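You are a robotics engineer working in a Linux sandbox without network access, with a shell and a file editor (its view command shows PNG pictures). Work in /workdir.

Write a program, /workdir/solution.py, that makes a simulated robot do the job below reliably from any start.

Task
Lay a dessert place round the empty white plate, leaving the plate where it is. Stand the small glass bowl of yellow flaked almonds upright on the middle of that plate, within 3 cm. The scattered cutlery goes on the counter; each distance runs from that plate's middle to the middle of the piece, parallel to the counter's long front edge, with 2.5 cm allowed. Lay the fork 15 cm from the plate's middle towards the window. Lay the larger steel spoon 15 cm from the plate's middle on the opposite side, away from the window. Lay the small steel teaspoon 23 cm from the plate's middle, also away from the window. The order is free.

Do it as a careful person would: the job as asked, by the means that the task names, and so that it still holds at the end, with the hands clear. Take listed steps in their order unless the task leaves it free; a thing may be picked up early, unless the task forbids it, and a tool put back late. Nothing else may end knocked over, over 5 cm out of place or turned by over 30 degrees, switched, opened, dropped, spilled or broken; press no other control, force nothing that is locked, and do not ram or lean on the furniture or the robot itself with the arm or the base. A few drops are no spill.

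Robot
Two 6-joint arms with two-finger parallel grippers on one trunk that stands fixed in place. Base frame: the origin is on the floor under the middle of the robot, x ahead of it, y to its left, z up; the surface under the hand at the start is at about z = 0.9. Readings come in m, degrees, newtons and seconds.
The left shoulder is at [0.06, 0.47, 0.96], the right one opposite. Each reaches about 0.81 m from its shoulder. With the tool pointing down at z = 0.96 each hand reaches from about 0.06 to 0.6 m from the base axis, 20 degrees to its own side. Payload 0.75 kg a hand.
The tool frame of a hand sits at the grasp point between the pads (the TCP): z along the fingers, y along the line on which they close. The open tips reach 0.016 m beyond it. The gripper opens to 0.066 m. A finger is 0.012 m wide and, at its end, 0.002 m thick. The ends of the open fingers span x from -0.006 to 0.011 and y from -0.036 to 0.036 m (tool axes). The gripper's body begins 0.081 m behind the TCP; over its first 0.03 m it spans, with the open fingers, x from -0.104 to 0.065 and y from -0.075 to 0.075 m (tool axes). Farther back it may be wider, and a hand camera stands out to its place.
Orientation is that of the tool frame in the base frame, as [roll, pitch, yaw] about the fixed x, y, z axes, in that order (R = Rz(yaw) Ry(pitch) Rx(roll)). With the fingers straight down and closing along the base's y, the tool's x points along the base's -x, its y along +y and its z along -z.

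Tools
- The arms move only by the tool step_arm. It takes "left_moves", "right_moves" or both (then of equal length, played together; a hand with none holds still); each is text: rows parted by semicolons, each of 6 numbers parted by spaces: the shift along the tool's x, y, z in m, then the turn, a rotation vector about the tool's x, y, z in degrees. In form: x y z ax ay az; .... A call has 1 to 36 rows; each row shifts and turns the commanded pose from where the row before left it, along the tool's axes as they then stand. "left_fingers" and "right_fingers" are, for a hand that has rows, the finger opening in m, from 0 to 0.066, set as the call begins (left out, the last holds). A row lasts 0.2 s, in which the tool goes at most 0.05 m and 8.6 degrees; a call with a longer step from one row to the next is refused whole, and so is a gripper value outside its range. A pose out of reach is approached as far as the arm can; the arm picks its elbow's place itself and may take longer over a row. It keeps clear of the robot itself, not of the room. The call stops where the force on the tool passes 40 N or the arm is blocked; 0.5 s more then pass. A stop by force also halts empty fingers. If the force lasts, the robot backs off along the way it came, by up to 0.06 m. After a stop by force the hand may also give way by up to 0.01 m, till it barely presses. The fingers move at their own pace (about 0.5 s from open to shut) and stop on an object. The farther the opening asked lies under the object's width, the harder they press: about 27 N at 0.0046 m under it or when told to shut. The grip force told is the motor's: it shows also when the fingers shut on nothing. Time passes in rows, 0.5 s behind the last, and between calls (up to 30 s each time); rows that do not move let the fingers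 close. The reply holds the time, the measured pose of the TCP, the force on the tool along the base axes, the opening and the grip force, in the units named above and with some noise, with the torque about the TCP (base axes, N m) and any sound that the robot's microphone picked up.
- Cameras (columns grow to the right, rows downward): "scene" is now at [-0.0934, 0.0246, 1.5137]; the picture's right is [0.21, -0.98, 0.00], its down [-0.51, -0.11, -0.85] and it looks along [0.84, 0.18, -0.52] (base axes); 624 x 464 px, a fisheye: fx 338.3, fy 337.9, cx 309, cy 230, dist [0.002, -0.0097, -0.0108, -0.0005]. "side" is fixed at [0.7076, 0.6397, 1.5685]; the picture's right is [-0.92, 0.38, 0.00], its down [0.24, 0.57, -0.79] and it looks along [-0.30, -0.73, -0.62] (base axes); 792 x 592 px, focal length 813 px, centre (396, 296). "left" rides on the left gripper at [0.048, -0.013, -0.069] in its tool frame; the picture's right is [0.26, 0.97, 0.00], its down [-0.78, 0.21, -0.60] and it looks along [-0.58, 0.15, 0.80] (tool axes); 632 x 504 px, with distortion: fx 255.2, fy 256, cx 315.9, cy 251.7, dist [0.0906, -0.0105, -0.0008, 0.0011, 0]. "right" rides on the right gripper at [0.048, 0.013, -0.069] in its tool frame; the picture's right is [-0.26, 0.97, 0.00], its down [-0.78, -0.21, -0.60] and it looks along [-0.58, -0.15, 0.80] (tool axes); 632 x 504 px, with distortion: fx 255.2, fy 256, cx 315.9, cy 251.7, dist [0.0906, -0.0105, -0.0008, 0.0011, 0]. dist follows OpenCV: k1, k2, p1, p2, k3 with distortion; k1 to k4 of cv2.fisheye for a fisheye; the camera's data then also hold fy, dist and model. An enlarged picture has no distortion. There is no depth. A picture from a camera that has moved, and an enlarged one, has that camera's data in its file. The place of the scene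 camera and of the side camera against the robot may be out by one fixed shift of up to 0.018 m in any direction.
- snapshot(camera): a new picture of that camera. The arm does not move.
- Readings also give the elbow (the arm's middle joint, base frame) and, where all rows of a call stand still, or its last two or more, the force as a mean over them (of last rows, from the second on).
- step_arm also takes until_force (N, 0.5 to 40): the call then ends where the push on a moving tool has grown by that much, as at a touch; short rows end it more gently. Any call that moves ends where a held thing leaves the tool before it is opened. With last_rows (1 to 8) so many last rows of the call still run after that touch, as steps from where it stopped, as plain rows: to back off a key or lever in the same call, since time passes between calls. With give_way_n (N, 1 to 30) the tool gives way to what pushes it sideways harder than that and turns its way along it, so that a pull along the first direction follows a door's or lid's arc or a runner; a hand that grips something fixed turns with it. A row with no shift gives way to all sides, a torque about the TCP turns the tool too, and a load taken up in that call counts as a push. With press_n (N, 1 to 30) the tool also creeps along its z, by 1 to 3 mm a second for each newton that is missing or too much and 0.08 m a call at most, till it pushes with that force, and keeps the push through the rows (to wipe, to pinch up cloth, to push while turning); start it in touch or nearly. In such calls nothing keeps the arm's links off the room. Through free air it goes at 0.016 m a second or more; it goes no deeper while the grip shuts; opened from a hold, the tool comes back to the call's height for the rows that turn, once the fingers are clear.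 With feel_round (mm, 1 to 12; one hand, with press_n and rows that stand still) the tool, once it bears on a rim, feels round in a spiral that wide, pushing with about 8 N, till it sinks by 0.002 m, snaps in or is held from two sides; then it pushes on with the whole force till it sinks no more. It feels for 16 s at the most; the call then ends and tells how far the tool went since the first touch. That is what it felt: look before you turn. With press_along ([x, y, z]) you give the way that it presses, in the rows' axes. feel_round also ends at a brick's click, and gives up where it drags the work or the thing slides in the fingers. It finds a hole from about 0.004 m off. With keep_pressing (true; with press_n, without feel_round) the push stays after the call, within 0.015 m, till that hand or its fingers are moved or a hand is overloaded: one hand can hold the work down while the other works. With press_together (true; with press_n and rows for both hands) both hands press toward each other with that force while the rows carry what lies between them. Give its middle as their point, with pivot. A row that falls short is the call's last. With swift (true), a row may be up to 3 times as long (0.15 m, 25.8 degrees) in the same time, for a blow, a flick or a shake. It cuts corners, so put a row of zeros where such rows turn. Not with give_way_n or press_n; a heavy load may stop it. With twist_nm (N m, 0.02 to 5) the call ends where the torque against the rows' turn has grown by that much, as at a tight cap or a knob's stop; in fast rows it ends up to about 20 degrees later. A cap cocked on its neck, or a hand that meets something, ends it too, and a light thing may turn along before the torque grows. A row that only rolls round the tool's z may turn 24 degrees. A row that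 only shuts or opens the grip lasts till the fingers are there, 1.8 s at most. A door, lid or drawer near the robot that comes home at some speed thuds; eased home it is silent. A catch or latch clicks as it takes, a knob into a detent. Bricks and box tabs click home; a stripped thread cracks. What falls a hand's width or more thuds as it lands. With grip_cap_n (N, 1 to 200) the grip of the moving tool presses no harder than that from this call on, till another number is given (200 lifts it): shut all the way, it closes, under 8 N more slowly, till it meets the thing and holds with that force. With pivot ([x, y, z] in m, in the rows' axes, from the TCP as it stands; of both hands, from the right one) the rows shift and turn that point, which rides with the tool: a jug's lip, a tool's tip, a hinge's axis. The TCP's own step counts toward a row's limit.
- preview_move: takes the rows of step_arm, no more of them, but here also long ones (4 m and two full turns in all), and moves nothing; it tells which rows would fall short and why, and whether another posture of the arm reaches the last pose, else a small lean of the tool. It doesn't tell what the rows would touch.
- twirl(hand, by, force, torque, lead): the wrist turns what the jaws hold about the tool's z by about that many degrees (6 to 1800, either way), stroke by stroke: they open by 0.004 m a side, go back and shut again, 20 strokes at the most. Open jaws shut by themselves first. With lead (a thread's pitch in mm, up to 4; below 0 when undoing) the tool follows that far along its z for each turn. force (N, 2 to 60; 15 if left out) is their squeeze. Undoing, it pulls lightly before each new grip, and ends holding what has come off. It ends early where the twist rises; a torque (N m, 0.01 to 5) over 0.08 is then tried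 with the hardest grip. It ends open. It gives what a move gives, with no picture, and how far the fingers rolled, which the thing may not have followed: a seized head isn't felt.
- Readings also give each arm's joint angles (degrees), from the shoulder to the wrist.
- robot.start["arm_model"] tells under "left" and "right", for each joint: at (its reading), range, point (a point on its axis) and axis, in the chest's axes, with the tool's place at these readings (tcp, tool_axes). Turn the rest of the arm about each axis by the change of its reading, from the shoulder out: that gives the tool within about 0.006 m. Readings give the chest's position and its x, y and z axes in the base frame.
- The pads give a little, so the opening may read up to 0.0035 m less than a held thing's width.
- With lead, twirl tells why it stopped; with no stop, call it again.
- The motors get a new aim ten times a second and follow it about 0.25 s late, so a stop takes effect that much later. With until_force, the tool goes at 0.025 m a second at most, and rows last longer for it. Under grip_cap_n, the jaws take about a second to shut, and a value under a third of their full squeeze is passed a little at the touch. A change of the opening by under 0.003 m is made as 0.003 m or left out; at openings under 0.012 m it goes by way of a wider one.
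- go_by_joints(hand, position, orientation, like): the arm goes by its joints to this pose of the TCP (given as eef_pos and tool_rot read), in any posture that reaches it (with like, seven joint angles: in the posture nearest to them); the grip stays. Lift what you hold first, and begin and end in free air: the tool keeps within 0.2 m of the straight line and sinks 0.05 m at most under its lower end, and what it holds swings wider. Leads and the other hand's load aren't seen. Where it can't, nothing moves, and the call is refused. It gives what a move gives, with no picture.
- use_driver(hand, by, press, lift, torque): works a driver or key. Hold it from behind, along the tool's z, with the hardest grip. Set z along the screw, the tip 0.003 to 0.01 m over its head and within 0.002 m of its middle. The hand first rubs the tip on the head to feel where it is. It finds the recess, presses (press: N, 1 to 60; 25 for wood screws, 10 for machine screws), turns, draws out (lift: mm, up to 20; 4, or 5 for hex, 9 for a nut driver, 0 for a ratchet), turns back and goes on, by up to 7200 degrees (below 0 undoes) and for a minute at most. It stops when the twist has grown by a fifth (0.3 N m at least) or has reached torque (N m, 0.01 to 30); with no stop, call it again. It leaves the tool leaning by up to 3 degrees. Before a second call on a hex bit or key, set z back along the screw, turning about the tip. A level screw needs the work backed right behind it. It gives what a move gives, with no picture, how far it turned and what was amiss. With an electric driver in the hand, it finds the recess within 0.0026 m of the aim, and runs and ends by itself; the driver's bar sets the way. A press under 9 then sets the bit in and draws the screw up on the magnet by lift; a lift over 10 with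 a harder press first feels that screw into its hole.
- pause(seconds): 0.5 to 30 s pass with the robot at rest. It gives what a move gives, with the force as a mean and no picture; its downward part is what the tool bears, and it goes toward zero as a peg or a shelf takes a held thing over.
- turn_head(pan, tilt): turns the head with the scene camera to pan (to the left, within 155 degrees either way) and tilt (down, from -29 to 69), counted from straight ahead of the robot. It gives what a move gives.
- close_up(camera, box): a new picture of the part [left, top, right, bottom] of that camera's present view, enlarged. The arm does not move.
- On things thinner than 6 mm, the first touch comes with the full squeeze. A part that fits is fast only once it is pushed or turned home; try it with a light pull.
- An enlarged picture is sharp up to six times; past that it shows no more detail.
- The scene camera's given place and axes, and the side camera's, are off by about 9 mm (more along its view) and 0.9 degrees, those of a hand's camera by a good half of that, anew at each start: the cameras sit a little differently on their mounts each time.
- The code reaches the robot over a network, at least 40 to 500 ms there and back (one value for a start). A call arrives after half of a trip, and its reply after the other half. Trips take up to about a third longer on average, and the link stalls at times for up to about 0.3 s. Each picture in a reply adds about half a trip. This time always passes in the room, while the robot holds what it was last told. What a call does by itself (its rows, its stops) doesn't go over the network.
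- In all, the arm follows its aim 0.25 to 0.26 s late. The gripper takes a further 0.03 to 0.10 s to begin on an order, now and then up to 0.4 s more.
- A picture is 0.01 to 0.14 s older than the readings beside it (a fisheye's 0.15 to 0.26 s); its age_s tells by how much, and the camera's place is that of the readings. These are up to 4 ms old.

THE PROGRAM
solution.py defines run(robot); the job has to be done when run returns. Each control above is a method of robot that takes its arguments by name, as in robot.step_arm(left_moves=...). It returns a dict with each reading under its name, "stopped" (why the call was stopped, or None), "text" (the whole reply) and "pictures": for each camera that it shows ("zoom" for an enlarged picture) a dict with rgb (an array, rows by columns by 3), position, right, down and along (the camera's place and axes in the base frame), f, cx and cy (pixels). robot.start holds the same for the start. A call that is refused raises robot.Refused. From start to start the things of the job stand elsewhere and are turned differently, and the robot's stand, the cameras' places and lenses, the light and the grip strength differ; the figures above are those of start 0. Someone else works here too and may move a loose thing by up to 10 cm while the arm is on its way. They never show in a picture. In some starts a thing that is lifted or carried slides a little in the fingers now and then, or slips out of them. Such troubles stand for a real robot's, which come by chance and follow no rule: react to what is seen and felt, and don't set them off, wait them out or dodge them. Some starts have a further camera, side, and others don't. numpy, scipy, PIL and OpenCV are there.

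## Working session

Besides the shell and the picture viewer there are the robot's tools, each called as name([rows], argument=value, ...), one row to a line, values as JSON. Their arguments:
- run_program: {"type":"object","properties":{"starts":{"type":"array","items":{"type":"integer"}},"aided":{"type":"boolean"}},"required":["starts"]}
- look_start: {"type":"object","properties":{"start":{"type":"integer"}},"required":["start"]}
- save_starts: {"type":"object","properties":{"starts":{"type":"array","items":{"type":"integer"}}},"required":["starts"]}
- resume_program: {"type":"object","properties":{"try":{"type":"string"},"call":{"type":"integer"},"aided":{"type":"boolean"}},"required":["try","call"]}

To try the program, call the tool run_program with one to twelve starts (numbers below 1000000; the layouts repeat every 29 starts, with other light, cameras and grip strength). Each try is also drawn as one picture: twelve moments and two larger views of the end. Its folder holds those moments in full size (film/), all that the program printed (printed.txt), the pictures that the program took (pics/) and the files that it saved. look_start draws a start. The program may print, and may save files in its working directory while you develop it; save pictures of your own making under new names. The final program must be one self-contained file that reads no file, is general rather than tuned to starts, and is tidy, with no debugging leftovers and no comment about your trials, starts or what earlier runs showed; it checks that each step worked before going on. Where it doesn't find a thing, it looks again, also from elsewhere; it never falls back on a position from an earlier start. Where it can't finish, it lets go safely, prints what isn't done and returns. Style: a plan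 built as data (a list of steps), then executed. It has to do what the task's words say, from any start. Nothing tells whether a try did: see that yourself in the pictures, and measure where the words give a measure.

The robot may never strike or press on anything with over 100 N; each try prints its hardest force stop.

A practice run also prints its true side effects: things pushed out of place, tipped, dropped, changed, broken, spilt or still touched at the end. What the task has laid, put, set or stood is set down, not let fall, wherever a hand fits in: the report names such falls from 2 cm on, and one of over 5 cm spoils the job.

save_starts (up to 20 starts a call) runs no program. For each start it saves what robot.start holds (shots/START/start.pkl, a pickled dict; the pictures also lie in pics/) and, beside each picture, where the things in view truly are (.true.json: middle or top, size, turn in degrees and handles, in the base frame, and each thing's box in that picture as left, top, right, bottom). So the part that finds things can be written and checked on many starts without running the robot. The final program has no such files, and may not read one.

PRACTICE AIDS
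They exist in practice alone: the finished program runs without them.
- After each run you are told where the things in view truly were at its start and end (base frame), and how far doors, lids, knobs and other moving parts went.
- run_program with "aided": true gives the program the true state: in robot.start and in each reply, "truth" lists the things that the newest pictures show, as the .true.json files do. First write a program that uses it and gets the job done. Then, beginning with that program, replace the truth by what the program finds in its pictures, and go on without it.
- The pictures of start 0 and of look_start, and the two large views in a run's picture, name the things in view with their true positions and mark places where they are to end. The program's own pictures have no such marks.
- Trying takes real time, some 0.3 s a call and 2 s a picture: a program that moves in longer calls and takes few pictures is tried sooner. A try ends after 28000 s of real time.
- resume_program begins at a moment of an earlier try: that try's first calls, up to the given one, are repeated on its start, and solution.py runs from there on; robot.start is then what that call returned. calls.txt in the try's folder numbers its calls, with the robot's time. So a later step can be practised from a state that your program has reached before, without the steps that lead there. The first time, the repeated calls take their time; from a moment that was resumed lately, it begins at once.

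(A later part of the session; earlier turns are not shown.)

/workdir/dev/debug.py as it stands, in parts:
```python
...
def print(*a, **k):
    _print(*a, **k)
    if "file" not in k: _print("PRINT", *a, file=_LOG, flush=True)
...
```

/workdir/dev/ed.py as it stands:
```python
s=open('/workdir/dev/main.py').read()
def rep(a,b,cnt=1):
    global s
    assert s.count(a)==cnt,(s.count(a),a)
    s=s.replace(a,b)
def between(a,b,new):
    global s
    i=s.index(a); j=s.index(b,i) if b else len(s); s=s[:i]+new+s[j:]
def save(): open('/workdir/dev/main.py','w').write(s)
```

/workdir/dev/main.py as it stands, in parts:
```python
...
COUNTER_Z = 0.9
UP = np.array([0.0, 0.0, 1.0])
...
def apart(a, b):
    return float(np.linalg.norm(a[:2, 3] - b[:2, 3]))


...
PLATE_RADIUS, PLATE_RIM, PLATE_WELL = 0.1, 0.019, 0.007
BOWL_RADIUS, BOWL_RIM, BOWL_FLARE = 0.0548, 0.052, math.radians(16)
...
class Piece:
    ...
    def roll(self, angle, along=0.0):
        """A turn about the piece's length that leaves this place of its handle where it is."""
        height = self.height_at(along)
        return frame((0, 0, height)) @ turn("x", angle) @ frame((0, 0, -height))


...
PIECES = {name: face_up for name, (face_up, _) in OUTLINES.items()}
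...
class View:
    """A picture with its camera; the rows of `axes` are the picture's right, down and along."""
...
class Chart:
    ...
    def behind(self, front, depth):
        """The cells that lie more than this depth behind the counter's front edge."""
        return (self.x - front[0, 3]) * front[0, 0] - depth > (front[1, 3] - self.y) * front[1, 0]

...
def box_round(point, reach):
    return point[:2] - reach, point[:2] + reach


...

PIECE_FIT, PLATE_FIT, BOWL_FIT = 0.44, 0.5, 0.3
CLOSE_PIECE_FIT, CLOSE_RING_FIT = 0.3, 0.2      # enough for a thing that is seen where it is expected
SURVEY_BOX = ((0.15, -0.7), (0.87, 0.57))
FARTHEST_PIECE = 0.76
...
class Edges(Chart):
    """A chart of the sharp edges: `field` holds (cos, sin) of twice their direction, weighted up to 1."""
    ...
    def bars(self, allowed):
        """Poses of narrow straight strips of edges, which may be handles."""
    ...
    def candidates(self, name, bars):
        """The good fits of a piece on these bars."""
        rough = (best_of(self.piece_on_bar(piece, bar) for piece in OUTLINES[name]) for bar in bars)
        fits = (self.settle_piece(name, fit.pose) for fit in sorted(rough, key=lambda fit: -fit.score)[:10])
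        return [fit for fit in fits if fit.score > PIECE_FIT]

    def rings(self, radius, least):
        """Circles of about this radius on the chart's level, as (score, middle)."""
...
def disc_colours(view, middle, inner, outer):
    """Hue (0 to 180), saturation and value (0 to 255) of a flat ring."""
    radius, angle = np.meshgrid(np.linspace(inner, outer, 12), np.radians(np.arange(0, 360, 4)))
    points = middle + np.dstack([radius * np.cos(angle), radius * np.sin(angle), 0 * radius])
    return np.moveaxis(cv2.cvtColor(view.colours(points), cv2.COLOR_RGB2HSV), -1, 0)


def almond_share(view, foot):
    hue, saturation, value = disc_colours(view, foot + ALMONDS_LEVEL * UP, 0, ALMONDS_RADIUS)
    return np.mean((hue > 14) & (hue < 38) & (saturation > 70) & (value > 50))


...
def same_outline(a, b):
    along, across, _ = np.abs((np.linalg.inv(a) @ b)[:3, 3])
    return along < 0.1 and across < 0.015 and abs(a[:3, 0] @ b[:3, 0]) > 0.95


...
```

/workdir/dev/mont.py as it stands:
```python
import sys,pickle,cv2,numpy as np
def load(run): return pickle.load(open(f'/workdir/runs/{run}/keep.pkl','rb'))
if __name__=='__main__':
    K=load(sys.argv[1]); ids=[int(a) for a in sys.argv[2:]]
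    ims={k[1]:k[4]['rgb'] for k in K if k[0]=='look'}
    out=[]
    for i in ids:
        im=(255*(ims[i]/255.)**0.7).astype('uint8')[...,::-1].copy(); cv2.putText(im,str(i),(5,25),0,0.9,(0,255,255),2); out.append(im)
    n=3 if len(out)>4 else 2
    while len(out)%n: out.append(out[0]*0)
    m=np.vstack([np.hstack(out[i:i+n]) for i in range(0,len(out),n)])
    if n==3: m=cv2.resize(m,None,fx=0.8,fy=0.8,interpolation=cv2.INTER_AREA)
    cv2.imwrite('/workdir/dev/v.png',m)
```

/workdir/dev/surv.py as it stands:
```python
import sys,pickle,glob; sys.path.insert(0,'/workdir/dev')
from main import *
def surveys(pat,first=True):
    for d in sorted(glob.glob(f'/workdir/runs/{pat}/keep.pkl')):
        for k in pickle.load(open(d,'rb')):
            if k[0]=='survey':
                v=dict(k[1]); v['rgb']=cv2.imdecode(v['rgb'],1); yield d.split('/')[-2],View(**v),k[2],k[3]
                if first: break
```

run_program(starts=[58,59,60,61,62,63,64,65,66,67])

```text
start 58: the program ran to its end; ended at 464 s after 333 calls; force stops 0; side effects: none; picture: runs/019_start58/film.png
truly, at the start (base frame, m): smoked glass bowl middle [0.689, -0.208, 0.926], turned -90.0 degrees; side plate middle [0.539, 0.091, 0.91], turned -90.0 degrees; fork middle [0.298, 0.214, 0.911], turned -75.0 degrees; kitchen counter top [0.685, -0.4, 0.9], turned -90.0 degrees; spoon middle [0.299, -0.004, 0.909], turned 70.0 degrees; teaspoon middle [0.31, -0.285, 0.907], turned -30.0 degrees; whisk middle [0.575, -0.73, 0.927], turned 86.0 degrees; wooden spoon middle [0.517, -0.97, 0.908], turned 92.0 degrees; fluted glass bowl middle [0.7, -0.575, 0.928], turned -83.0 degrees
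truly, at the end (base frame, m): smoked glass bowl middle [0.54, 0.088, 0.933], turned -28.0 degrees; side plate middle [0.539, 0.091, 0.91], turned -90.0 degrees; fork middle [0.539, 0.241, 0.911], turned -1.0 degrees; kitchen counter top [0.685, -0.4, 0.9], turned -90.0 degrees; spoon middle [0.543, -0.059, 0.909], turned 2.0 degrees; teaspoon middle [0.542, -0.14, 0.907], turned 0.0 degrees; top counter drawer middle [0.482, -0.4, 0.771], slid to 0.0 (shut 0.0, open 0.475); fluted glass bowl middle [0.659, -0.443, 0.928], turned -90.0 degrees
truly, parts that move: top counter drawer slides from 0 (shut) to 475 (open) mm: 0 at the start, 0 to 0 on the way, 0 at the end; baking cupboard door turns from 0 (shut) to 108 (open) degrees: 0 at the start, 0 to 0 on the way, 0 at the end; second counter drawer slides from 0 (shut) to 475 (open) mm: 0 at the start, 0 to 0 on the way, 0 at the end
bowl: right hand, to x 0.375, y -0.070
bowl: left hand, to x 0.540, y 0.095
fork: left hand, to x 0.540, y 0.245
spoon: right hand, to x 0.541, y -0.055
setback: the spoon is not where it was
spoon: right hand, to x 0.541, y -0.055
teaspoon: right hand, to x 0.541, y -0.135
done: the place is laid

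start 59: the program ran to its end; ended at 391 s after 315 calls; force stops 0; side effects: none; picture: runs/019_start59/film.png
truly, at the start (base frame, m): smoked glass bowl middle [0.689, -0.209, 0.926], turned -90.0 degrees; side plate middle [0.547, 0.1, 0.91], turned -90.0 degrees; fork middle [0.305, 0.177, 0.911], turned -75.0 degrees; kitchen counter top [0.685, -0.4, 0.9], turned -90.0 degrees; spoon middle [0.318, -0.15, 0.909], turned 70.0 degrees; teaspoon middle [0.545, -0.321, 0.907], turned -30.0 degrees; whisk middle [0.575, -0.73, 0.927], turned 86.0 degrees
truly, at the end (base frame, m): smoked glass bowl middle [0.547, 0.102, 0.933], turned -19.0 degrees; side plate middle [0.547, 0.1, 0.91], turned -90.0 degrees; fork middle [0.546, 0.251, 0.911], turned 0.0 degrees; kitchen counter top [0.685, -0.4, 0.9], turned -90.0 degrees; spoon middle [0.555, -0.05, 0.909], turned 0.0 degrees; teaspoon middle [0.549, -0.129, 0.907], turned 0.0 degrees; top counter drawer middle [0.482, -0.4, 0.771], slid to 0.0 (shut 0.0, open 0.475); fluted glass bowl middle [0.659, -0.444, 0.928], turned -90.0 degrees
truly, parts that move: top counter drawer slides from 0 (shut) to 475 (open) mm: 0 at the start, 0 to 0 on the way, 0 at the end; baking cupboard door turns from 0 (shut) to 108 (open) degrees: 0 at the start, 0 to 0 on the way, 0 at the end; second counter drawer slides from 0 (shut) to 475 (open) mm: 0 at the start, 0 to 0 on the way, 0 at the end
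fork: left hand, to x 0.550, y 0.260
bowl: right hand, to x 0.375, y 0.035
bowl: left hand, to x 0.552, y 0.110
spoon: right hand, to x 0.554, y -0.040
teaspoon: right hand, to x 0.555, y -0.120
done: the place is laid

start 60: the program ran to its end; ended at 66 s after 32 calls; force stops 0; side effects: none; picture: runs/019_start60/film.png
truly, at the start (base frame, m): smoked glass bowl middle [0.739, -0.258, 0.926], turned -90.0 degrees; side plate middle [0.593, 0.067, 0.91], turned -90.0 degrees; fork middle [0.372, 0.167, 0.911], turned -75.0 degrees; kitchen counter top [0.735, -0.45, 0.9], turned -90.0 degrees; spoon middle [0.358, -0.195, 0.909], turned 70.0 degrees; teaspoon middle [0.512, -0.312, 0.907], turned -30.0 degrees; whisk middle [0.625, -0.78, 0.927], turned 86.0 degrees; wooden spoon middle [0.567, -1.02, 0.908], turned 92.0 degrees
truly, at the end (base frame, m): smoked glass bowl middle [0.739, -0.258, 0.926], turned -90.0 degrees; side plate middle [0.593, 0.067, 0.91], turned -90.0 degrees; fork middle [0.372, 0.167, 0.911], turned -75.0 degrees; kitchen counter top [0.735, -0.45, 0.9], turned -90.0 degrees; spoon middle [0.358, -0.195, 0.909], turned 70.0 degrees; teaspoon middle [0.512, -0.312, 0.907], turned -30.0 degrees
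truly, parts that move: top counter drawer slides from 0 (shut) to 475 (open) mm: 0 at the start, 0 to 0 on the way, 0 at the end
not done, as not seen in place: bowl, fork, spoon, teaspoon

start 61: the program ran to its end; ended at 425 s after 369 calls; force stops 0; side effects: none; picture: runs/019_start61/film.png
truly, at the start (base frame, m): smoked glass bowl middle [0.689, -0.108, 0.926], turned -90.0 degrees; side plate middle [0.548, 0.263, 0.91], turned -90.0 degrees; fork middle [0.354, 0.292, 0.911], turned -75.0 degrees; kitchen counter top [0.685, -0.3, 0.9], turned -90.0 degrees; spoon middle [0.317, 0.036, 0.909], turned 70.0 degrees; teaspoon middle [0.497, -0.237, 0.907], turned -30.0 degrees; whisk middle [0.575, -0.63, 0.927], turned 86.0 degrees; wooden spoon middle [0.517, -0.87, 0.908], turned 92.0 degrees; hob heat dial middle [0.669, -0.88, 0.937], turned to 210.0 degrees (shut 210.0, open 0.0); fluted glass bowl middle [0.7, -0.475, 0.928], turned -83.0 degrees
truly, at the end (base frame, m): smoked glass bowl middle [0.547, 0.258, 0.933], turned -49.0 degrees; side plate middle [0.548, 0.263, 0.91], turned -90.0 degrees; fork middle [0.547, 0.414, 0.911], turned 0.0 degrees; kitchen counter top [0.685, -0.3, 0.9], turned -90.0 degrees; spoon middle [0.55, 0.111, 0.909], turned 0.0 degrees; teaspoon middle [0.551, 0.03, 0.907], turned 1.0 degrees; whisk middle [0.575, -0.63, 0.927], turned 86.0 degrees
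truly, parts that move: hob heat dial turns from 210 (shut) to 0 (open) degrees: 210 at the start, 210 to 210 on the way, 210 at the end; baking cupboard door turns from 0 (shut) to 108 (open) degrees: 0 at the start, 0 to 0 on the way, 0 at the end; top counter drawer slides from 0 (shut) to 475 (open) mm: 0 at the start, 0 to 0 on the way, 0 at the end; second counter drawer slides from 0 (shut) to 475 (open) mm: 0 at the start, 0 to 0 on the way, 0 at the end
fork: left hand, to x 0.547, y 0.414
spoon: left hand, to x 0.547, y 0.114
teaspoon: right hand, to x 0.410, y -0.105
teaspoon: left hand, to x 0.547, y 0.034
bowl: right hand, to x 0.375, y 0.070
bowl: left hand, to x 0.547, y 0.264
done: the place is laid

start 62: the program ran to its end; ended at 387 s after 323 calls; force stops 0; side effects: none; picture: runs/019_start62/film.png
truly, at the start (base frame, m): smoked glass bowl middle [0.689, -0.258, 0.926], turned -90.0 degrees; side plate middle [0.59, 0.146, 0.91], turned -90.0 degrees; fork middle [0.331, 0.143, 0.911], turned -75.0 degrees; kitchen counter top [0.685, -0.45, 0.9], turned -90.0 degrees; spoon middle [0.456, -0.199, 0.909], turned 70.0 degrees; teaspoon middle [0.325, -0.325, 0.907], turned -30.0 degrees; whisk middle [0.575, -0.78, 0.927], turned 86.0 degrees; wooden spoon middle [0.517, -1.02, 0.908], turned 92.0 degrees; fluted glass bowl middle [0.7, -0.625, 0.928], turned -83.0 degrees
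truly, at the end (base frame, m): smoked glass bowl middle [0.593, 0.141, 0.933], turned 0.0 degrees; side plate middle [0.59, 0.146, 0.91], turned -90.0 degrees; fork middle [0.593, 0.297, 0.911], turned 0.0 degrees; kitchen counter top [0.685, -0.45, 0.9], turned -90.0 degrees; spoon middle [0.598, 0.0, 0.909], turned 0.0 degrees; teaspoon middle [0.594, -0.082, 0.907], turned 1.0 degrees; top counter drawer middle [0.482, -0.45, 0.771], slid to 0.0 (shut 0.0, open 0.475); fluted glass bowl middle [0.659, -0.493, 0.928], turned -90.0 degrees
truly, parts that move: top counter drawer slides from 0 (shut) to 475 (open) mm: 0 at the start, 0 to 0 on the way, 0 at the end; baking cupboard door turns from 0 (shut) to 108 (open) degrees: 0 at the start, 0 to 0 on the way, 0 at the end; second counter drawer slides from 0 (shut) to 475 (open) mm: 0 at the start, 0 to 0 on the way, 0 at the end
bowl: right hand, to x 0.410, y -0.035
bowl: left hand, to x 0.595, y 0.147
fork: left hand, to x 0.596, y 0.297
teaspoon: right hand, to x 0.594, y -0.083
spoon: right hand, to x 0.594, y -0.003
done: the place is laid

start 63: the program ran to its end; ended at 481 s after 331 calls; force stops 0; side effects: none; picture: runs/019_start63/film.png
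truly, at the start (base frame, m): smoked glass bowl middle [0.689, -0.209, 0.926], turned -90.0 degrees; side plate middle [0.502, 0.113, 0.91], turned -90.0 degrees; fork middle [0.346, 0.16, 0.911], turned -75.0 degrees; kitchen counter top [0.685, -0.4, 0.9], turned -90.0 degrees; spoon middle [0.463, -0.116, 0.909], turned 70.0 degrees; teaspoon middle [0.427, -0.294, 0.907], turned -30.0 degrees; whisk middle [0.575, -0.73, 0.927], turned 86.0 degrees; wooden spoon middle [0.517, -0.97, 0.908], turned 92.0 degrees; fluted glass bowl middle [0.7, -0.575, 0.928], turned -83.0 degrees
truly, at the end (base frame, m): smoked glass bowl middle [0.505, 0.115, 0.933], turned 11.0 degrees; side plate middle [0.502, 0.113, 0.91], turned -90.0 degrees; fork middle [0.498, 0.263, 0.911], turned 0.0 degrees; kitchen counter top [0.685, -0.4, 0.9], turned -90.0 degrees; spoon middle [0.504, -0.035, 0.909], turned -1.0 degrees; teaspoon middle [0.5, -0.117, 0.907], turned 1.0 degrees; top counter drawer middle [0.482, -0.4, 0.771], slid to 0.0 (shut 0.0, open 0.475); fluted glass bowl middle [0.659, -0.444, 0.928], turned -90.0 degrees
truly, parts that move: top counter drawer slides from 0 (shut) to 475 (open) mm: 0 at the start, 0 to 0 on the way, 0 at the end; baking cupboard door turns from 0 (shut) to 108 (open) degrees: 0 at the start, 0 to 0 on the way, 0 at the end; second counter drawer slides from 0 (shut) to 475 (open) mm: 0 at the start, 0 to 0 on the way, 0 at the end
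bowl: right hand, to x 0.340, y -0.070
bowl: left hand, to x 0.502, y 0.110
fork: left hand, to x 0.503, y 0.260
setback: the left arm stopped: stopped in row 1 (left hand): the held thing left the tool; the commanded pose is now the measured one
fork: left hand, to x 0.503, y 0.260
spoon: right hand, to x 0.501, y -0.040
teaspoon: right hand, to x 0.501, y -0.120
done: the place is laid

start 64: the program ran to its end; ended at 427 s after 318 calls; force stops 0; side effects: none; picture: runs/019_start64/film.png
truly, at the start (base frame, m): smoked glass bowl middle [0.689, -0.308, 0.926], turned -90.0 degrees; side plate middle [0.564, 0.045, 0.91], turned -90.0 degrees; fork middle [0.269, 0.176, 0.911], turned -75.0 degrees; kitchen counter top [0.685, -0.5, 0.9], turned -90.0 degrees; spoon middle [0.292, -0.08, 0.909], turned 70.0 degrees; teaspoon middle [0.546, -0.295, 0.907], turned -30.0 degrees; whisk middle [0.575, -0.83, 0.927], turned 86.0 degrees; wooden spoon middle [0.517, -1.07, 0.908], turned 92.0 degrees; fluted glass bowl middle [0.7, -0.675, 0.928], turned -83.0 degrees
truly, at the end (base frame, m): smoked glass bowl middle [0.578, 0.038, 0.933], turned 0.0 degrees; side plate middle [0.564, 0.045, 0.91], turned -90.0 degrees; fork middle [0.563, 0.194, 0.911], turned 0.0 degrees; kitchen counter top [0.685, -0.5, 0.9], turned -90.0 degrees; spoon middle [0.563, -0.104, 0.909], turned 1.0 degrees; teaspoon middle [0.564, -0.182, 0.907], turned 0.0 degrees; top counter drawer middle [0.482, -0.5, 0.771], slid to 0.0 (shut 0.0, open 0.475); window handle middle [0.524, 0.679, 1.447], turned to 0.0 degrees (shut 0.0, open 90.0)
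truly, parts that move: window handle turns from 0 (shut) to 90 (open) degrees: 0 at the start, 0 to 0 on the way, 0 at the end; top counter drawer slides from 0 (shut) to 475 (open) mm: 0 at the start, 0 to 0 on the way, 0 at the end; baking cupboard door turns from 0 (shut) to 108 (open) degrees: 0 at the start, 0 to 0 on the way, 0 at the end
bowl: right hand, to x 0.410, y -0.070
bowl: left hand, to x 0.569, y 0.040
fork: left hand, to x 0.569, y 0.190
spoon: right hand, to x 0.567, y -0.110
teaspoon: right hand, to x 0.567, y -0.190
setback: the teaspoon is not where it was
teaspoon: right hand, to x 0.567, y -0.190
done: the place is laid

start 65: the program ran to its end; ended at 328 s after 255 calls; force stops 0; side effects: none; picture: runs/019_start65/film.png
truly, at the start (base frame, m): smoked glass bowl middle [0.689, -0.308, 0.926], turned -90.0 degrees; side plate middle [0.542, 0.036, 0.91], turned -90.0 degrees; fork middle [0.275, -0.057, 0.911], turned -75.0 degrees; kitchen counter top [0.685, -0.5, 0.9], turned -90.0 degrees; spoon middle [0.414, -0.182, 0.909], turned 70.0 degrees; teaspoon middle [0.441, -0.359, 0.907], turned -30.0 degrees; saffron box lid middle [0.697, -0.399, 0.93], turned -92.0 degrees; saffron box middle [0.696, -0.398, 0.925], turned -92.0 degrees; top counter drawer middle [0.482, -0.5, 0.771], slid to 0.0 (shut 0.0, open 0.475)
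truly, at the end (base frame, m): smoked glass bowl middle [0.553, 0.043, 0.933], turned -23.0 degrees; side plate middle [0.542, 0.036, 0.91], turned -90.0 degrees; fork middle [0.541, 0.185, 0.911], turned 0.0 degrees; kitchen counter top [0.685, -0.5, 0.9], turned -90.0 degrees; spoon middle [0.547, -0.112, 0.909], turned 1.0 degrees; teaspoon middle [0.544, -0.193, 0.907], turned 1.0 degrees; window handle middle [0.524, 0.679, 1.447], turned to 0.0 degrees (shut 0.0, open 90.0); top counter drawer middle [0.482, -0.5, 0.771], slid to 0.0 (shut 0.0, open 0.475); banana middle [0.65, 0.52, 0.919], turned 0.0 degrees
truly, parts that move: top counter drawer slides from 0 (shut) to 475 (open) mm: 0 at the start, 0 to 0 on the way, 0 at the end; window handle turns from 0 (shut) to 90 (open) degrees: 0 at the start, 0 to 0 on the way, 0 at the end; baking cupboard door turns from 0 (shut) to 108 (open) degrees: 0 at the start, 0 to 0 on the way, 0 at the end
bowl: right hand, to x 0.548, y 0.039
fork: left hand, to x 0.547, y 0.189
spoon: right hand, to x 0.549, y -0.111
teaspoon: right hand, to x 0.550, y -0.191
done: the place is laid

start 66: the program ran to its end; ended at 349 s after 310 calls; force stops 0; side effects: none; picture: runs/019_start66/film.png
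truly, at the start (base frame, m): smoked glass bowl middle [0.689, -0.208, 0.926], turned -90.0 degrees; side plate middle [0.567, 0.083, 0.91], turned -90.0 degrees; fork middle [0.365, 0.269, 0.911], turned -75.0 degrees; kitchen counter top [0.685, -0.4, 0.9], turned -90.0 degrees; spoon middle [0.374, -0.234, 0.909], turned 70.0 degrees; teaspoon middle [0.524, -0.235, 0.907], turned -30.0 degrees
truly, at the end (base frame, m): smoked glass bowl middle [0.572, 0.08, 0.933], turned -63.0 degrees; side plate middle [0.567, 0.083, 0.91], turned -90.0 degrees; fork middle [0.568, 0.233, 0.911], turned -1.0 degrees; kitchen counter top [0.685, -0.4, 0.9], turned -90.0 degrees; spoon middle [0.574, -0.066, 0.909], turned 0.0 degrees; teaspoon middle [0.569, -0.145, 0.907], turned 0.0 degrees; fluted glass bowl middle [0.659, -0.443, 0.928], turned -90.0 degrees; top counter drawer middle [0.482, -0.4, 0.771], slid to 0.0 (shut 0.0, open 0.475)
truly, parts that move: top counter drawer slides from 0 (shut) to 475 (open) mm: 0 at the start, 0 to 0 on the way, 0 at the end; baking cupboard door turns from 0 (shut) to 108 (open) degrees: 0 at the start, 0 to 0 on the way, 0 at the end; second counter drawer slides from 0 (shut) to 475 (open) mm: 0 at the start, 0 to 0 on the way, 0 at the end
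bowl: right hand, to x 0.375, y -0.035
bowl: left hand, to x 0.569, y 0.082
fork: left hand, to x 0.570, y 0.232
spoon: right hand, to x 0.568, y -0.068
teaspoon: right hand, to x 0.567, y -0.148
done: the place is laid

start 67: the program ran to its end; ended at 419 s after 331 calls; force stops 0; side effects: none; picture: runs/019_start67/film.png
truly, at the start (base frame, m): smoked glass bowl middle [0.689, -0.309, 0.926], turned -90.0 degrees; side plate middle [0.563, 0.063, 0.91], turned -90.0 degrees; fork middle [0.343, 0.036, 0.911], turned -75.0 degrees; kitchen counter top [0.685, -0.5, 0.9], turned -90.0 degrees; spoon middle [0.306, -0.18, 0.909], turned 70.0 degrees; teaspoon middle [0.494, -0.477, 0.907], turned -30.0 degrees; saffron box lid middle [0.697, -0.399, 0.93], turned -92.0 degrees; saffron box middle [0.696, -0.398, 0.925], turned -92.0 degrees; top counter drawer middle [0.482, -0.5, 0.771], slid to 0.0 (shut 0.0, open 0.475); grape middle [0.728, -0.362, 0.927], turned -90.0 degrees; grape middle [0.735, -0.384, 0.933], turned -90.0 degrees; grape middle [0.731, -0.381, 0.914], turned -90.0 degrees; grape middle [0.746, -0.351, 0.929], turned -90.0 degrees; grape middle [0.725, -0.415, 0.914], turned -90.0 degrees; fluted glass bowl middle [0.658, -0.544, 0.928], turned -90.0 degrees; apple middle [0.73, -0.453, 0.944], turned -90.0 degrees
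truly, at the end (base frame, m): smoked glass bowl middle [0.568, 0.056, 0.933], turned 41.0 degrees; side plate middle [0.563, 0.063, 0.91], turned -90.0 degrees; fork middle [0.561, 0.213, 0.911], turned 0.0 degrees; kitchen counter top [0.685, -0.5, 0.9], turned -90.0 degrees; spoon middle [0.568, -0.084, 0.909], turned -2.0 degrees; teaspoon middle [0.565, -0.164, 0.907], turned -1.0 degrees; top counter drawer middle [0.482, -0.5, 0.771], slid to 0.0 (shut 0.0, open 0.475); window handle middle [0.524, 0.678, 1.447], turned to 0.0 degrees (shut 0.0, open 90.0); banana middle [0.65, 0.52, 0.919], turned 0.0 degrees
truly, parts that move: top counter drawer slides from 0 (shut) to 475 (open) mm: 0 at the start, 0 to 0 on the way, 0 at the end; window handle turns from 0 (shut) to 90 (open) degrees: 0 at the start, 0 to 0 on the way, 0 at the end; baking cupboard door turns from 0 (shut) to 108 (open) degrees: 0 at the start, 0 to 0 on the way, 0 at the end
fork: left hand, to x 0.563, y 0.212
bowl: right hand, to x 0.410, y -0.035
bowl: left hand, to x 0.562, y 0.062
spoon: right hand, to x 0.562, y -0.088
setback: the right arm stopped: stopped in row 2 (right hand): the held thing left the tool; the commanded pose is now the measured one
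spoon: right hand, to x 0.562, y -0.088
teaspoon: right hand, to x 0.561, y -0.168
done: the place is laid
```

```bash
cd /workdir; cut -c1-200 runs/019_start60/log.txt; cat dev/sv.py; python3 dev/sv.py 019_start60 0
```

```text
t5 l n14 follow<go<park<photograph aim [ 280.  440. 1160.] lag [ 3.9  2.2 -2.4] rotlag [-1.   0.3 -0. ] true [ 283.9  442.2 1157.6] rot [ -1.1   0.  -35. ] w66.0 g0 F[12.5 -3.2  9.4] 
t8 r n11 follow<go<park<photograph aim [ 280. -470. 1160.] lag [ 2.9  1.  -6.8] rotlag [-0.7  1.1  0. ] true [ 282.9 -469.  1153.2] rot [-0.5  1.2 25. ] w66.0 g0 F[ 2.  -0.9 -8.6] 
   MOUNT left 0.94 [ 0.1 -4.2 -5.3]
   MOUNT right 0.94 [ 2.8 -0.7 -3.7]
t30 l n8 follow<go<find_places<find_counter aim [ 236.1  297.8 1072.4] lag [-1.4  2.4  5.9] rotlag [-1.4 -0.8 -0. ] true [ 234.7  300.2 1078.3] rot [-0.4 -0.5 -0. ] w66.0 g0 F[0.8 1.1 7.8] 
   LOOK #3 find_places<find_counter<lay_place<run n128 shift [ 4.5  5.  -0.8] turn [ 3.6 -0.7 -1.9] true [ 239.2  305.2 1077.5]  0.6s
t34 l n8 follow<go<find_places<find_counter aim [ 436.9  292.6 1064.9] lag [-3.2  0.4  2. ] rotlag [-0.6 -0.2 -0. ] true [ 438.2  298.  1066.1] rot [ 0.9  0.6 -0. ] w66.0 g0 F[-17.1   7.1 -10.3] 
   LOOK #4 find_places<find_counter<lay_place<run n235 shift [ 0.1  2.3 -1.7] turn [ 3.7  0.5 -1.9] true [ 433.8  295.3 1065.2]  0.6s
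t38 l n9 follow<go<find_places<find_counter aim [ 428.9   72.1 1069.7] lag [1.7 1.9 2.4] rotlag [-0.4  0.3  0. ] true [ 430.7   76.3 1070.4] rot [-4.4 -3.4  0. ] w66.0 g0 F[ 3.7 -4.6  5.3] 
   LOOK #5 find_places<find_counter<lay_place<run n142 shift [-0.8  2.6 -3.8] turn [ 3.5 -0.7 -1. ] true [ 429.8   76.6 1068.3]  0.5s
t42 l n7 follow<go<find_places<find_counter aim [ 239.1   55.5 1071.4] lag [ 2.4 -3.5 -8.3] rotlag [1.  0.3 0.1] true [ 240.7   54.6 1059.3] rot [ 1.4 -0.1  0.4] w66.0 g0 F[ 10.  -21.9   6.6] 
   LOOK #6 find_places<find_counter<lay_place<run n140 shift [ 3.4  3.6 -2.8] turn [ 3.1 -1.8 -1.8] true [ 244.9   55.6 1060.3]  0.6s
t47 l n15 follow<go<park<find_places aim [ 277.6  443.5 1168.3] lag [ 1.5  1.9 -6.7] rotlag [-0.9  1.4 -0. ] true [ 279.1  445.4 1161.6] rot [ -2.3   1.1 -35.2] w66.0 g0 F[ 1.7 -1.3 -8.8] 
t49 r n6 follow<go<find_places<find_counter aim [ 237.1 -441.  1076.8] lag [ 1.1  0.  -3. ] rotlag [-0.9  0.5  0.1] true [ 238.2 -441.  1073.8] rot [-0.7 -0.8  0.1] w66.0 g0 F[10.8  0.3  8. ] 
   LOOK #7 find_places<find_counter<lay_place<run n133 shift [ 4.  -6.1  1.9] turn [-7.7 -1.2  3.4] true [ 242.2 -447.1 1075.7]  0.6s
t53 r n9 follow<go<find_places<find_counter aim [ 474.9 -433.9 1071.1] lag [-2.3  0.8 -1.7] rotlag [-1.3  0.1  0.2] true [ 476.6 -439.2 1071.3] rot [-0.4 -0.5  0. ] w66.0 g0 F[-17.1   0.8  -9.7] 
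   LOOK #8 find_places<find_counter<lay_place<run n229 shift [-1.6  2.5 -1.8] turn [-7.5 -0.2  3.4] true [ 471.  -430.6 1067.6]  0.6s
t57 r n9 follow<go<find_places<find_counter aim [ 483.9 -193.3 1073.4] lag [-1.3 -1.  -6.1] rotlag [-0.9  0.2 -0. ] true [ 481.  -191.8 1065.5] rot [ 0.4  0.1 -0.2] w66.0 g0 F[-21.8 -13.  -12.5] 
   LOOK #9 find_places<find_counter<lay_place<run n206 shift [ 0.8  5.4 -3.4] turn [-6.9 -3.7  2.2] true [ 483.4 -188.9 1063.9]  0.6s
t61 r n9 follow<go<find_places<find_counter aim [ 240.5 -194.4 1079.5] lag [  1.3   1.6 -13.3] rotlag [-2.4  0.5 -0. ] true [ 242.6 -187.4 1062.8] rot [-1.7  0.4 -0.7] w66.0 g0 F[10.7 11.6  7. ] 
   LOOK #10 find_places<find_counter<lay_place<run n144 shift [ 8.6  1.5 -4.3] turn [-5.4 -6.2  4.2] true [ 250.4 -191.3 1061.9]  0.6s
t66 r n11 follow<go<park<find_places aim [ 278.7 -471.6 1173.3] lag [-0.4  2.5 -3.6] rotlag [-0.7  0.2 -0. ] true [ 278.3 -469.1 1169.7] rot [ 1.8  0.5 25.2] w66.0 g0 F[ -5.6   1.5 -10.6] 
SURVEY {'bowl': [734.0, -256.0, 900.0, 0], 'fork': [370.0, 167.0, 900.0, -75], 'spoon': [356.0, -190.0, 900.0, 70], 'teaspoon': [510.0, -309.0, 900.0, -30]}
PRINT not done, as not seen in place: bowl, fork, spoon, teaspoon
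import sys,cv2,numpy as np,main as M
from mont import load
def surveys(K):
    out=[]
    for k in K:
        if k[0]=='survey':
            v=dict(k[1]); v['rgb']=cv2.imdecode(v['rgb'],1); out.append((M.View(**v),k[2],k[3]))
    return out
if __name__=='__main__':
    S=surveys(load(sys.argv[1])); ims=[]
    box=((0.2,-0.55),(0.82,0.55))
    for i in map(int,sys.argv[2:]):
        v,P,f=S[i]; c=M.Chart(v,box,0.0012); im=(255*(c.rgb/255.)**0.7).astype('uint8')[...,::-1].copy()
        for n,p in P.items():
            a=c.cells(p[:3,3]); cv2.circle(im,(int(a[1]),int(a[0])),3,(0,0,255),-1)
        ims.append(im[::-1,::-1])
    cv2.imwrite('v.png',np.vstack(ims))Traceback (most recent call last):
  File "/workdir/dev/sv.py", line 13, in <module>
    v,P,f=S[i]; c=M.Chart(v,box,0.0012); im=(255*(c.rgb/255.)**0.7).astype('uint8')[...,::-1].copy()
                                                  ^^^^^
AttributeError: 'Chart' object has no attribute 'rgb'
```

View /workdir/dev/v.png

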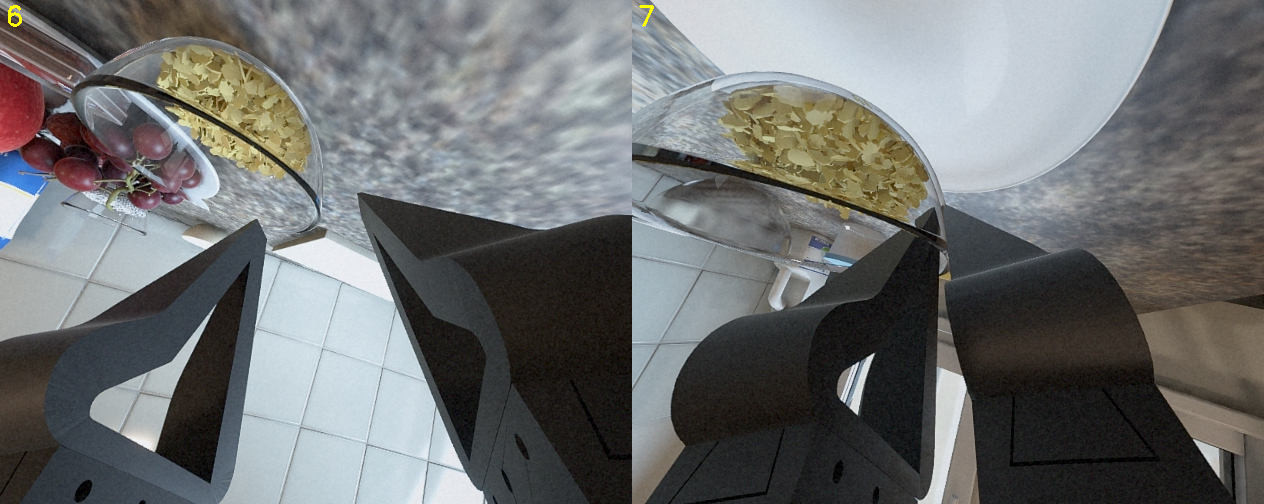

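```bash
cd /workdir/dev; sed -i 's/(c.rgb\/255.)/(v.colours(np.dstack(np.broadcast_arrays(c.x,c.y,0.9)))\/255.)/' sv.py; python3 sv.py 019_start60 0; cat > t43.py <<'E'
from surv import *
for n,v,pl,fr in surveys(sys.argv[1]):
    out=[]
    for score, middle in Edges(v, SURVEY_BOX, COUNTER_Z + PLATE_RIM).rings(PLATE_RADIUS, 0.2)[:3]:
        _, saturation, value = disc_colours(v, middle, 0.065, 0.092)
        white = np.mean((saturation < 70) & (value > 0.75 * np.percentile(value, 80)))
        out.append('%.2f %s w%.2f sat %d val %d..%d'%(score,middle[:2].round(2),white,np.median(saturation),np.percentile(value,10),np.percentile(value,80)))
    b=[]
    for score, middle in Edges(v, SURVEY_BOX, COUNTER_Z + BOWL_RIM).rings(BOWL_RADIUS, 0.2)[:12]:
        a=almond_share(v, middle-BOWL_RIM*UP)
        if a>0.2: b.append('%.2f a%.2f'%(score,a))
    print(n[4:],' | '.join(out[:2]),' BOWL',b)
E
python3 t43.py '01[5-9]*'
```

```text
start29 0.84 [0.54 0.09] w1.00 sat 6 val 229..241 | 0.54 [ 0.77 -0.33] w0.20 sat 82 val 40..148  BOWL ['0.67 a0.96']
start3 0.85 [0.55 0.27] w1.00 sat 5 val 232..255 | 0.52 [ 0.77 -0.22] w0.26 sat 56 val 71..237  BOWL ['0.70 a0.91', '0.26 a0.60']
start30 0.84 [0.55 0.1 ] w0.93 sat 13 val 198..253 | 0.52 [ 0.78 -0.32] w0.22 sat 61 val 54..199  BOWL ['0.64 a0.95', '0.26 a0.37', '0.21 a0.28']
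start31 0.85 [0.59 0.07] w1.00 sat 27 val 221..252 | 0.47 [ 0.82 -0.38] w0.19 sat 75 val 49..183  BOWL ['0.66 a0.96']
start33 0.83 [0.6  0.14] w1.00 sat 20 val 198..238 | 0.52 [ 0.78 -0.39] w0.14 sat 117 val 57..195  BOWL ['0.67 a0.98', '0.52 a0.21']
start41 0.85 [0.53 0.25] w1.00 sat 12 val 221..242 | 0.58 [ 0.77 -0.28] w0.21 sat 79 val 55..200  BOWL ['0.66 a0.96']
start43 0.83 [0.55 0.1 ] w0.95 sat 21 val 195..254 | 0.48 [ 0.79 -0.41] w0.15 sat 93 val 40..164  BOWL ['0.63 a0.94', '0.45 a0.51', '0.28 a0.76']
start48 0.85 [0.58 0.07] w1.00 sat 29 val 223..248 | 0.55 [ 0.77 -0.38] w0.21 sat 72 val 43..150  BOWL ['0.65 a0.95', '0.20 a0.42']
start34 0.84 [0.5  0.12] w1.00 sat 0 val 253..255 | 0.55 [ 0.77 -0.32] w0.20 sat 68 val 47..192  BOWL ['0.67 a0.91']
start35 0.84 [0.57 0.05] w1.00 sat 33 val 231..254 | 0.52 [ 0.78 -0.43] w0.13 sat 79 val 39..160  BOWL ['0.62 a0.95']
start36 0.84 [0.55 0.04] w0.96 sat 13 val 198..240 | 0.53 [ 0.78 -0.42] w0.13 sat 90 val 43..193  BOWL ['0.65 a0.95', '0.32 a0.87']
start37 0.84 [0.57 0.09] w0.93 sat 48 val 156..201 | 0.54 [ 0.78 -0.32] w0.21 sat 65 val 53..180  BOWL ['0.67 a0.95']
start38 0.84 [0.56 0.06] w1.00 sat 24 val 233..254 | 0.54 [ 0.77 -0.42] w0.18 sat 80 val 45..172  BOWL ['0.61 a0.95']
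start39 0.87 [0.52 0.06] w1.00 sat 0 val 236..255 | 0.53 [ 0.78 -0.33] w0.21 sat 71 val 66..216  BOWL ['0.68 a0.96']
start42 0.86 [0.5  0.09] w1.00 sat 30 val 224..253 | 0.52 [ 0.77 -0.37] w0.19 sat 73 val 42..155  BOWL ['0.64 a0.95']
start44 0.85 [0.55 0.12] w1.00 sat 18 val 206..232 | 0.56 [ 0.78 -0.32] w0.19 sat 89 val 38..134  BOWL ['0.68 a0.96']
start46 0.85 [0.6  0.07] w1.00 sat 18 val 207..232 | 0.53 [ 0.78 -0.43] w0.13 sat 91 val 41..162  BOWL ['0.63 a0.95']
start47 0.85 [0.55 0.05] w1.00 sat 10 val 226..255 | 0.54 [ 0.78 -0.43] w0.15 sat 103 val 53..187  BOWL ['0.64 a0.96', '0.32 a0.90', '0.22 a0.33']
start32 0.84 [0.55 0.26] w1.00 sat 20 val 253..255 | 0.60 [ 0.77 -0.23] w0.21 sat 65 val 53..194  BOWL ['0.65 a0.96', '0.24 a0.45', '0.23 a0.23']
start36 0.84 [0.55 0.04] w0.96 sat 13 val 198..240 | 0.53 [ 0.78 -0.42] w0.13 sat 91 val 44..193  BOWL ['0.64 a0.95', '0.32 a0.87']
start40 0.85 [ 0.52 -0.04] w1.00 sat 0 val 237..255 | 0.52 [ 0.77 -0.33] w0.20 sat 81 val 43..177  BOWL ['0.65 a0.96']
start45 0.85 [0.52 0.1 ] w0.82 sat 10 val 142..205 | 0.54 [ 0.78 -0.33] w0.22 sat 67 val 57..192  BOWL ['0.69 a0.97', '0.23 a0.50', '0.20 a0.54']
start49 0.86 [ 0.58 -0.06] w1.00 sat 2 val 245..255 | 0.59 [ 0.77 -0.43] w0.15 sat 77 val 54..233  BOWL ['0.66 a0.96', '0.32 a1.00']
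start50 0.86 [0.54 0.05] w1.00 sat 0 val 253..255 | 0.54 [ 0.77 -0.33] w0.20 sat 75 val 65..229  BOWL ['0.66 a0.96']
start51 0.86 [ 0.53 -0.04] w1.00 sat 5 val 253..255 | 0.55 [ 0.77 -0.32] w0.19 sat 69 val 48..175  BOWL ['0.69 a0.97', '0.21 a0.27']
start52 0.83 [0.54 0.08] w1.00 sat 6 val 241..251 | 0.53 [ 0.78 -0.37] w0.21 sat 83 val 44..160  BOWL ['0.66 a0.95', '0.20 a0.46']
start53 0.82 [ 0.57 -0.06] w1.00 sat 26 val 204..255 | 0.53 [ 0.77 -0.43] w0.17 sat 73 val 37..197  BOWL ['0.61 a0.93', '0.21 a0.37']
start54 0.85 [0.58 0.08] w1.00 sat 12 val 215..248 | 0.54 [ 0.78 -0.43] w0.14 sat 90 val 46..181  BOWL ['0.63 a0.95', '0.25 a0.49', '0.21 a0.52']
start55 0.86 [ 0.56 -0.07] w1.00 sat 16 val 221..254 | 0.53 [ 0.78 -0.42] w0.14 sat 89 val 39..176  BOWL ['0.63 a0.95', '0.22 a0.57', '0.21 a0.36']
start56 0.85 [0.54 0.06] w1.00 sat 1 val 240..255 | 0.54 [ 0.78 -0.33] w0.19 sat 95 val 47..162  BOWL ['0.67 a0.97']
start57 0.86 [0.56 0.11] w0.99 sat 6 val 198..241 | 0.56 [ 0.77 -0.37] w0.19 sat 84 val 69..222  BOWL ['0.70 a0.99', '0.22 a0.42', '0.20 a0.28']
start58 0.85 [0.54 0.1 ] w0.85 sat 17 val 156..217 | 0.56 [ 0.77 -0.32] w0.23 sat 63 val 55..193  BOWL ['0.70 a0.97', '0.20 a0.20', '0.20 a0.21']
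start59 0.85 [0.55 0.11] w1.00 sat 16 val 203..233 | 0.57 [ 0.78 -0.31] w0.21 sat 71 val 45..155  BOWL ['0.70 a0.97']
start60 0.84 [0.59 0.07] w0.63 sat 21 val 132..198 | 0.46 [ 0.82 -0.37] w0.21 sat 67 val 45..167  BOWL ['0.66 a0.94', '0.27 a0.23', '0.27 a0.30', '0.23 a0.21']
start61 0.85 [0.55 0.26] w1.00 sat 0 val 242..255 | 0.61 [ 0.77 -0.22] w0.24 sat 82 val 54..178  BOWL ['0.68 a0.98']
start62 0.84 [0.6  0.15] w1.00 sat 13 val 252..255 | 0.54 [ 0.77 -0.38] w0.19 sat 81 val 45..152  BOWL ['0.63 a0.96']
start63 0.85 [0.5  0.11] w1.00 sat 32 val 236..249 | 0.58 [ 0.77 -0.33] w0.17 sat 75 val 45..174  BOWL ['0.64 a0.95']
start64 0.84 [0.57 0.04] w1.00 sat 4 val 180..220 | 0.51 [ 0.78 -0.44] w0.13 sat 106 val 44..185  BOWL ['0.59 a0.94']
start65 0.85 [0.55 0.04] w0.98 sat 20 val 200..245 | 0.52 [ 0.78 -0.42] w0.15 sat 78 val 58..199  BOWL ['0.64 a0.96', '0.32 a0.92']
start66 0.81 [0.57 0.08] w1.00 sat 18 val 238..254 | 0.57 [ 0.77 -0.33] w0.21 sat 83 val 48..184  BOWL ['0.67 a0.97']
start67 0.84 [0.56 0.06] w1.00 sat 6 val 234..255 | 0.56 [ 0.77 -0.43] w0.16 sat 100 val 47..187  BOWL ['0.66 a0.97', '0.37 a0.80']
```

View /workdir/dev/v.png

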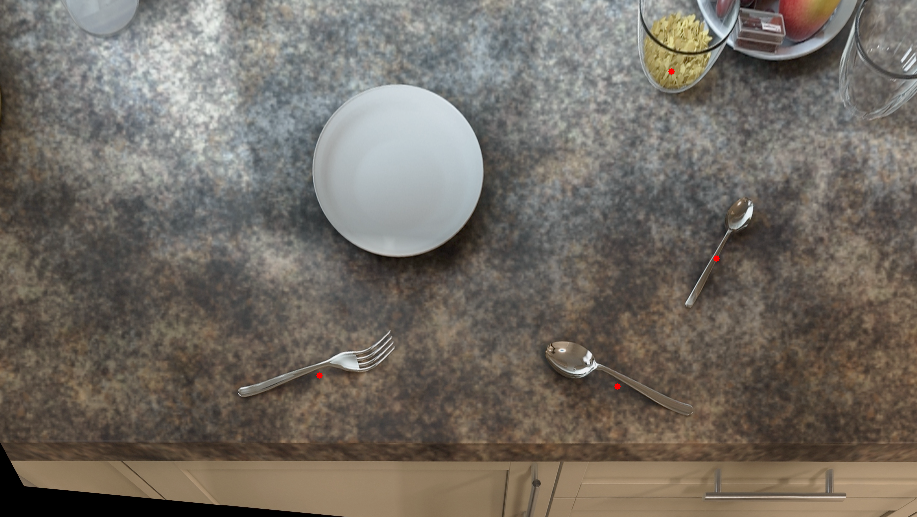

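```bash
cd /workdir/dev; cat > t43.py <<'E'
from surv import *
from mont import load
def feats(v,middle):
    _, saturation, value = disc_colours(v, middle, 0.065, 0.092)
    old = np.mean((saturation < 70) & (value > 0.75 * np.percentile(value, 80)))
    new = np.mean((saturation < 90) & (value > 0.55 * np.percentile(value, 80)))
    lv=np.log(value+12.0); plain=np.abs(lv-np.roll(lv,1,0))<0.06
    return old,new,plain.mean(),np.mean(plain&(saturation<100)&(value > 0.5 * np.percentile(value, 80)))
T=[];F=[]
import itertools
for n,ss in itertools.groupby(surveys('01[5-9]*',False),key=lambda s:s[0]):
    ss=list(ss)
    for n,v,pl,fr in (ss[0],ss[-1]):
        r=Edges(v, SURVEY_BOX, COUNTER_Z + PLATE_RIM).rings(PLATE_RADIUS, 0.3)
        T.append((r[0][0],*feats(v,r[0][1])))
        F+= [(s,*feats(v,m)) for s,m in r[1:] if np.linalg.norm(m-r[0][1])>0.1]
np.set_printoptions(precision=2,suppress=True)
print('true min',np.sort(T,0)[:4]); print('false max',np.sort(F,0)[-4:])
for k in load('019_start60'):
    if k[0]=='look':
        v=View(**k[4])
        print(k[1],[(round(s,2),m[:2].round(2),np.round(feats(v,m),2)) for s,m in Edges(v,box_round(v.position+[.1,0,0],.28),COUNTER_Z+PLATE_RIM).rings(PLATE_RADIUS,0.25)[:2]])
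E
python3 t43.py
```

```text
true min [[0.72 0.63 0.91 0.84 0.82]
 [0.73 0.63 0.91 0.86 0.84]
 [0.73 0.77 0.97 0.88 0.88]
 [0.74 0.8  0.97 0.93 0.92]]
false max [[0.61 0.24 0.38 0.39 0.18]
 [0.62 0.24 0.39 0.39 0.19]
 [0.62 0.24 0.39 0.39 0.2 ]
 [0.64 0.26 0.41 0.39 0.21]]
3 []
4 []
5 [(np.float32(0.58), array([0.59, 0.07]), array([0.51, 0.91, 0.93, 0.9 ]))]
6 []
7 []
8 []
9 []
10 []
```

```bash
cd /workdir/dev; cat > e1.py <<'E'
from ed import *
rep('''        white = np.mean((saturation < 70) & (value > 0.75 * np.percentile(value, 80)))
        if white > 0.65:
''','''        plain = np.abs(np.diff(np.log(value + 12.0), axis=0)) < 0.06
        white = np.mean(plain & ((saturation < 100) & (value > 0.5 * np.percentile(value, 80)))[1:])
        if white > 0.5:
''')
rep("PIECE_FIT, PLATE_FIT, BOWL_FIT = 0.44, 0.5, 0.3","PIECE_FIT, PLATE_FIT, BOWL_FIT = 0.44, 0.4, 0.3")
save()
E
PYTHONPATH=. python3 e1.py; cat > t44.py <<'E'
from surv import *
import main, itertools
cv2.setNumThreads(1)
main.PIECE_FIT=0.2
for n,ss in itertools.groupby(surveys(sys.argv[1],False),key=lambda s:s[0]):
    ss=list(ss); out=[]
    for n,v,pl,fr in (ss[0],ss[-1]):
        e=Edges(v,SURVEY_BOX); bars=e.bars(e.behind(fr,0.002)&(e.x<FARTHEST_PIECE)); o=''; cl=0
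        for name in PIECES:
            c=e.candidates(name,bars)
            t=max([f.score for f in c if apart(f.pose,pl[name])<0.01],default=0)
            w=max([f.score for f in c if apart(f.pose,pl[name])>=0.01 and any(same_outline(f.pose,pl[k]) for k in PIECES)],default=0)
            cl=max([cl]+[f.score for f in c if not any(same_outline(f.pose,pl[k]) for k in PIECES)])
            o+=' %s %.2f/%.2f'%(name[0],t,w)
        out.append(o+' clutter %.2f'%cl)
    print(n[4:],' |'.join(out),flush=True)
E
(python3 t44.py '018*' > /tmp/a.txt &  python3 t44.py '019*' > /tmp/b.txt; wait); cat /tmp/a.txt /tmp/b.txt
```

```text
start45  f 0.74/0.32 s 0.67/0.37 t 0.70/0.49 clutter 0.37 | f 0.68/0.34 s 0.66/0.30 t 0.71/0.58 clutter 0.37
start49  f 0.71/0.31 s 0.60/0.32 t 0.49/0.53 clutter 0.33 | f 0.64/0.33 s 0.62/0.26 t 0.64/0.51 clutter 0.37
start50  f 0.69/0.31 s 0.59/0.28 t 0.54/0.56 clutter 0.40 | f 0.68/0.33 s 0.64/0.30 t 0.60/0.57 clutter 0.41
start51  f 0.74/0.33 s 0.62/0.30 t 0.60/0.55 clutter 0.38 | f 0.67/0.32 s 0.60/0.30 t 0.63/0.52 clutter 0.36
start52  f 0.72/0.28 s 0.69/0.43 t 0.59/0.60 clutter 0.33 | f 0.66/0.40 s 0.64/0.32 t 0.65/0.56 clutter 0.39
start53  f 0.75/0.33 s 0.69/0.43 t 0.72/0.57 clutter 0.35 | f 0.69/0.37 s 0.62/0.31 t 0.67/0.55 clutter 0.38
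start54  f 0.74/0.31 s 0.68/0.33 t 0.70/0.59 clutter 0.31 | f 0.66/0.38 s 0.68/0.31 t 0.61/0.56 clutter 0.36
start55  f 0.75/0.34 s 0.58/0.44 t 0.62/0.58 clutter 0.35 | f 0.68/0.35 s 0.62/0.28 t 0.66/0.52 clutter 0.32
start56  f 0.69/0.30 s 0.62/0.40 t 0.60/0.52 clutter 0.36 | f 0.69/0.31 s 0.60/0.28 t 0.63/0.55 clutter 0.39
start57  f 0.70/0.29 s 0.62/0.43 t 0.63/0.52 clutter 0.32 | f 0.64/0.35 s 0.55/0.37 t 0.48/0.47 clutter 0.38
start58  f 0.74/0.36 s 0.74/0.44 t 0.65/0.58 clutter 0.38 | f 0.71/0.39 s 0.63/0.31 t 0.68/0.58 clutter 0.40
start59  f 0.69/0.31 s 0.64/0.31 t 0.51/0.56 clutter 0.41 | f 0.66/0.39 s 0.62/0.31 t 0.63/0.52 clutter 0.40
start60  f 0.75/0.34 s 0.74/0.43 t 0.64/0.58 clutter 0.41 | f 0.75/0.34 s 0.74/0.43 t 0.64/0.58 clutter 0.41
start61  f 0.66/0.31 s 0.58/0.47 t 0.51/0.52 clutter 0.38 | f 0.66/0.30 s 0.58/0.29 t 0.53/0.50 clutter 0.39
start62  f 0.56/0.26 s 0.55/0.24 t 0.53/0.49 clutter 0.29 | f 0.64/0.36 s 0.53/0.27 t 0.59/0.46 clutter 0.35
start63  f 0.61/0.28 s 0.58/0.27 t 0.65/0.46 clutter 0.34 | f 0.68/0.36 s 0.61/0.32 t 0.62/0.51 clutter 0.35
start64  f 0.73/0.31 s 0.71/0.33 t 0.51/0.59 clutter 0.34 | f 0.67/0.36 s 0.68/0.33 t 0.64/0.56 clutter 0.39
start65  f 0.74/0.27 s 0.57/0.33 t 0.63/0.54 clutter 0.35 | f 0.60/0.41 s 0.52/0.30 t 0.45/0.45 clutter 0.36
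start66  f 0.67/0.31 s 0.61/0.41 t 0.60/0.52 clutter 0.40 | f 0.70/0.34 s 0.62/0.29 t 0.63/0.55 clutter 0.37
start67  f 0.70/0.29 s 0.59/0.34 t 0.63/0.53 clutter 0.36 | f 0.69/0.34 s 0.60/0.32 t 0.60/0.54 clutter 0.34
```

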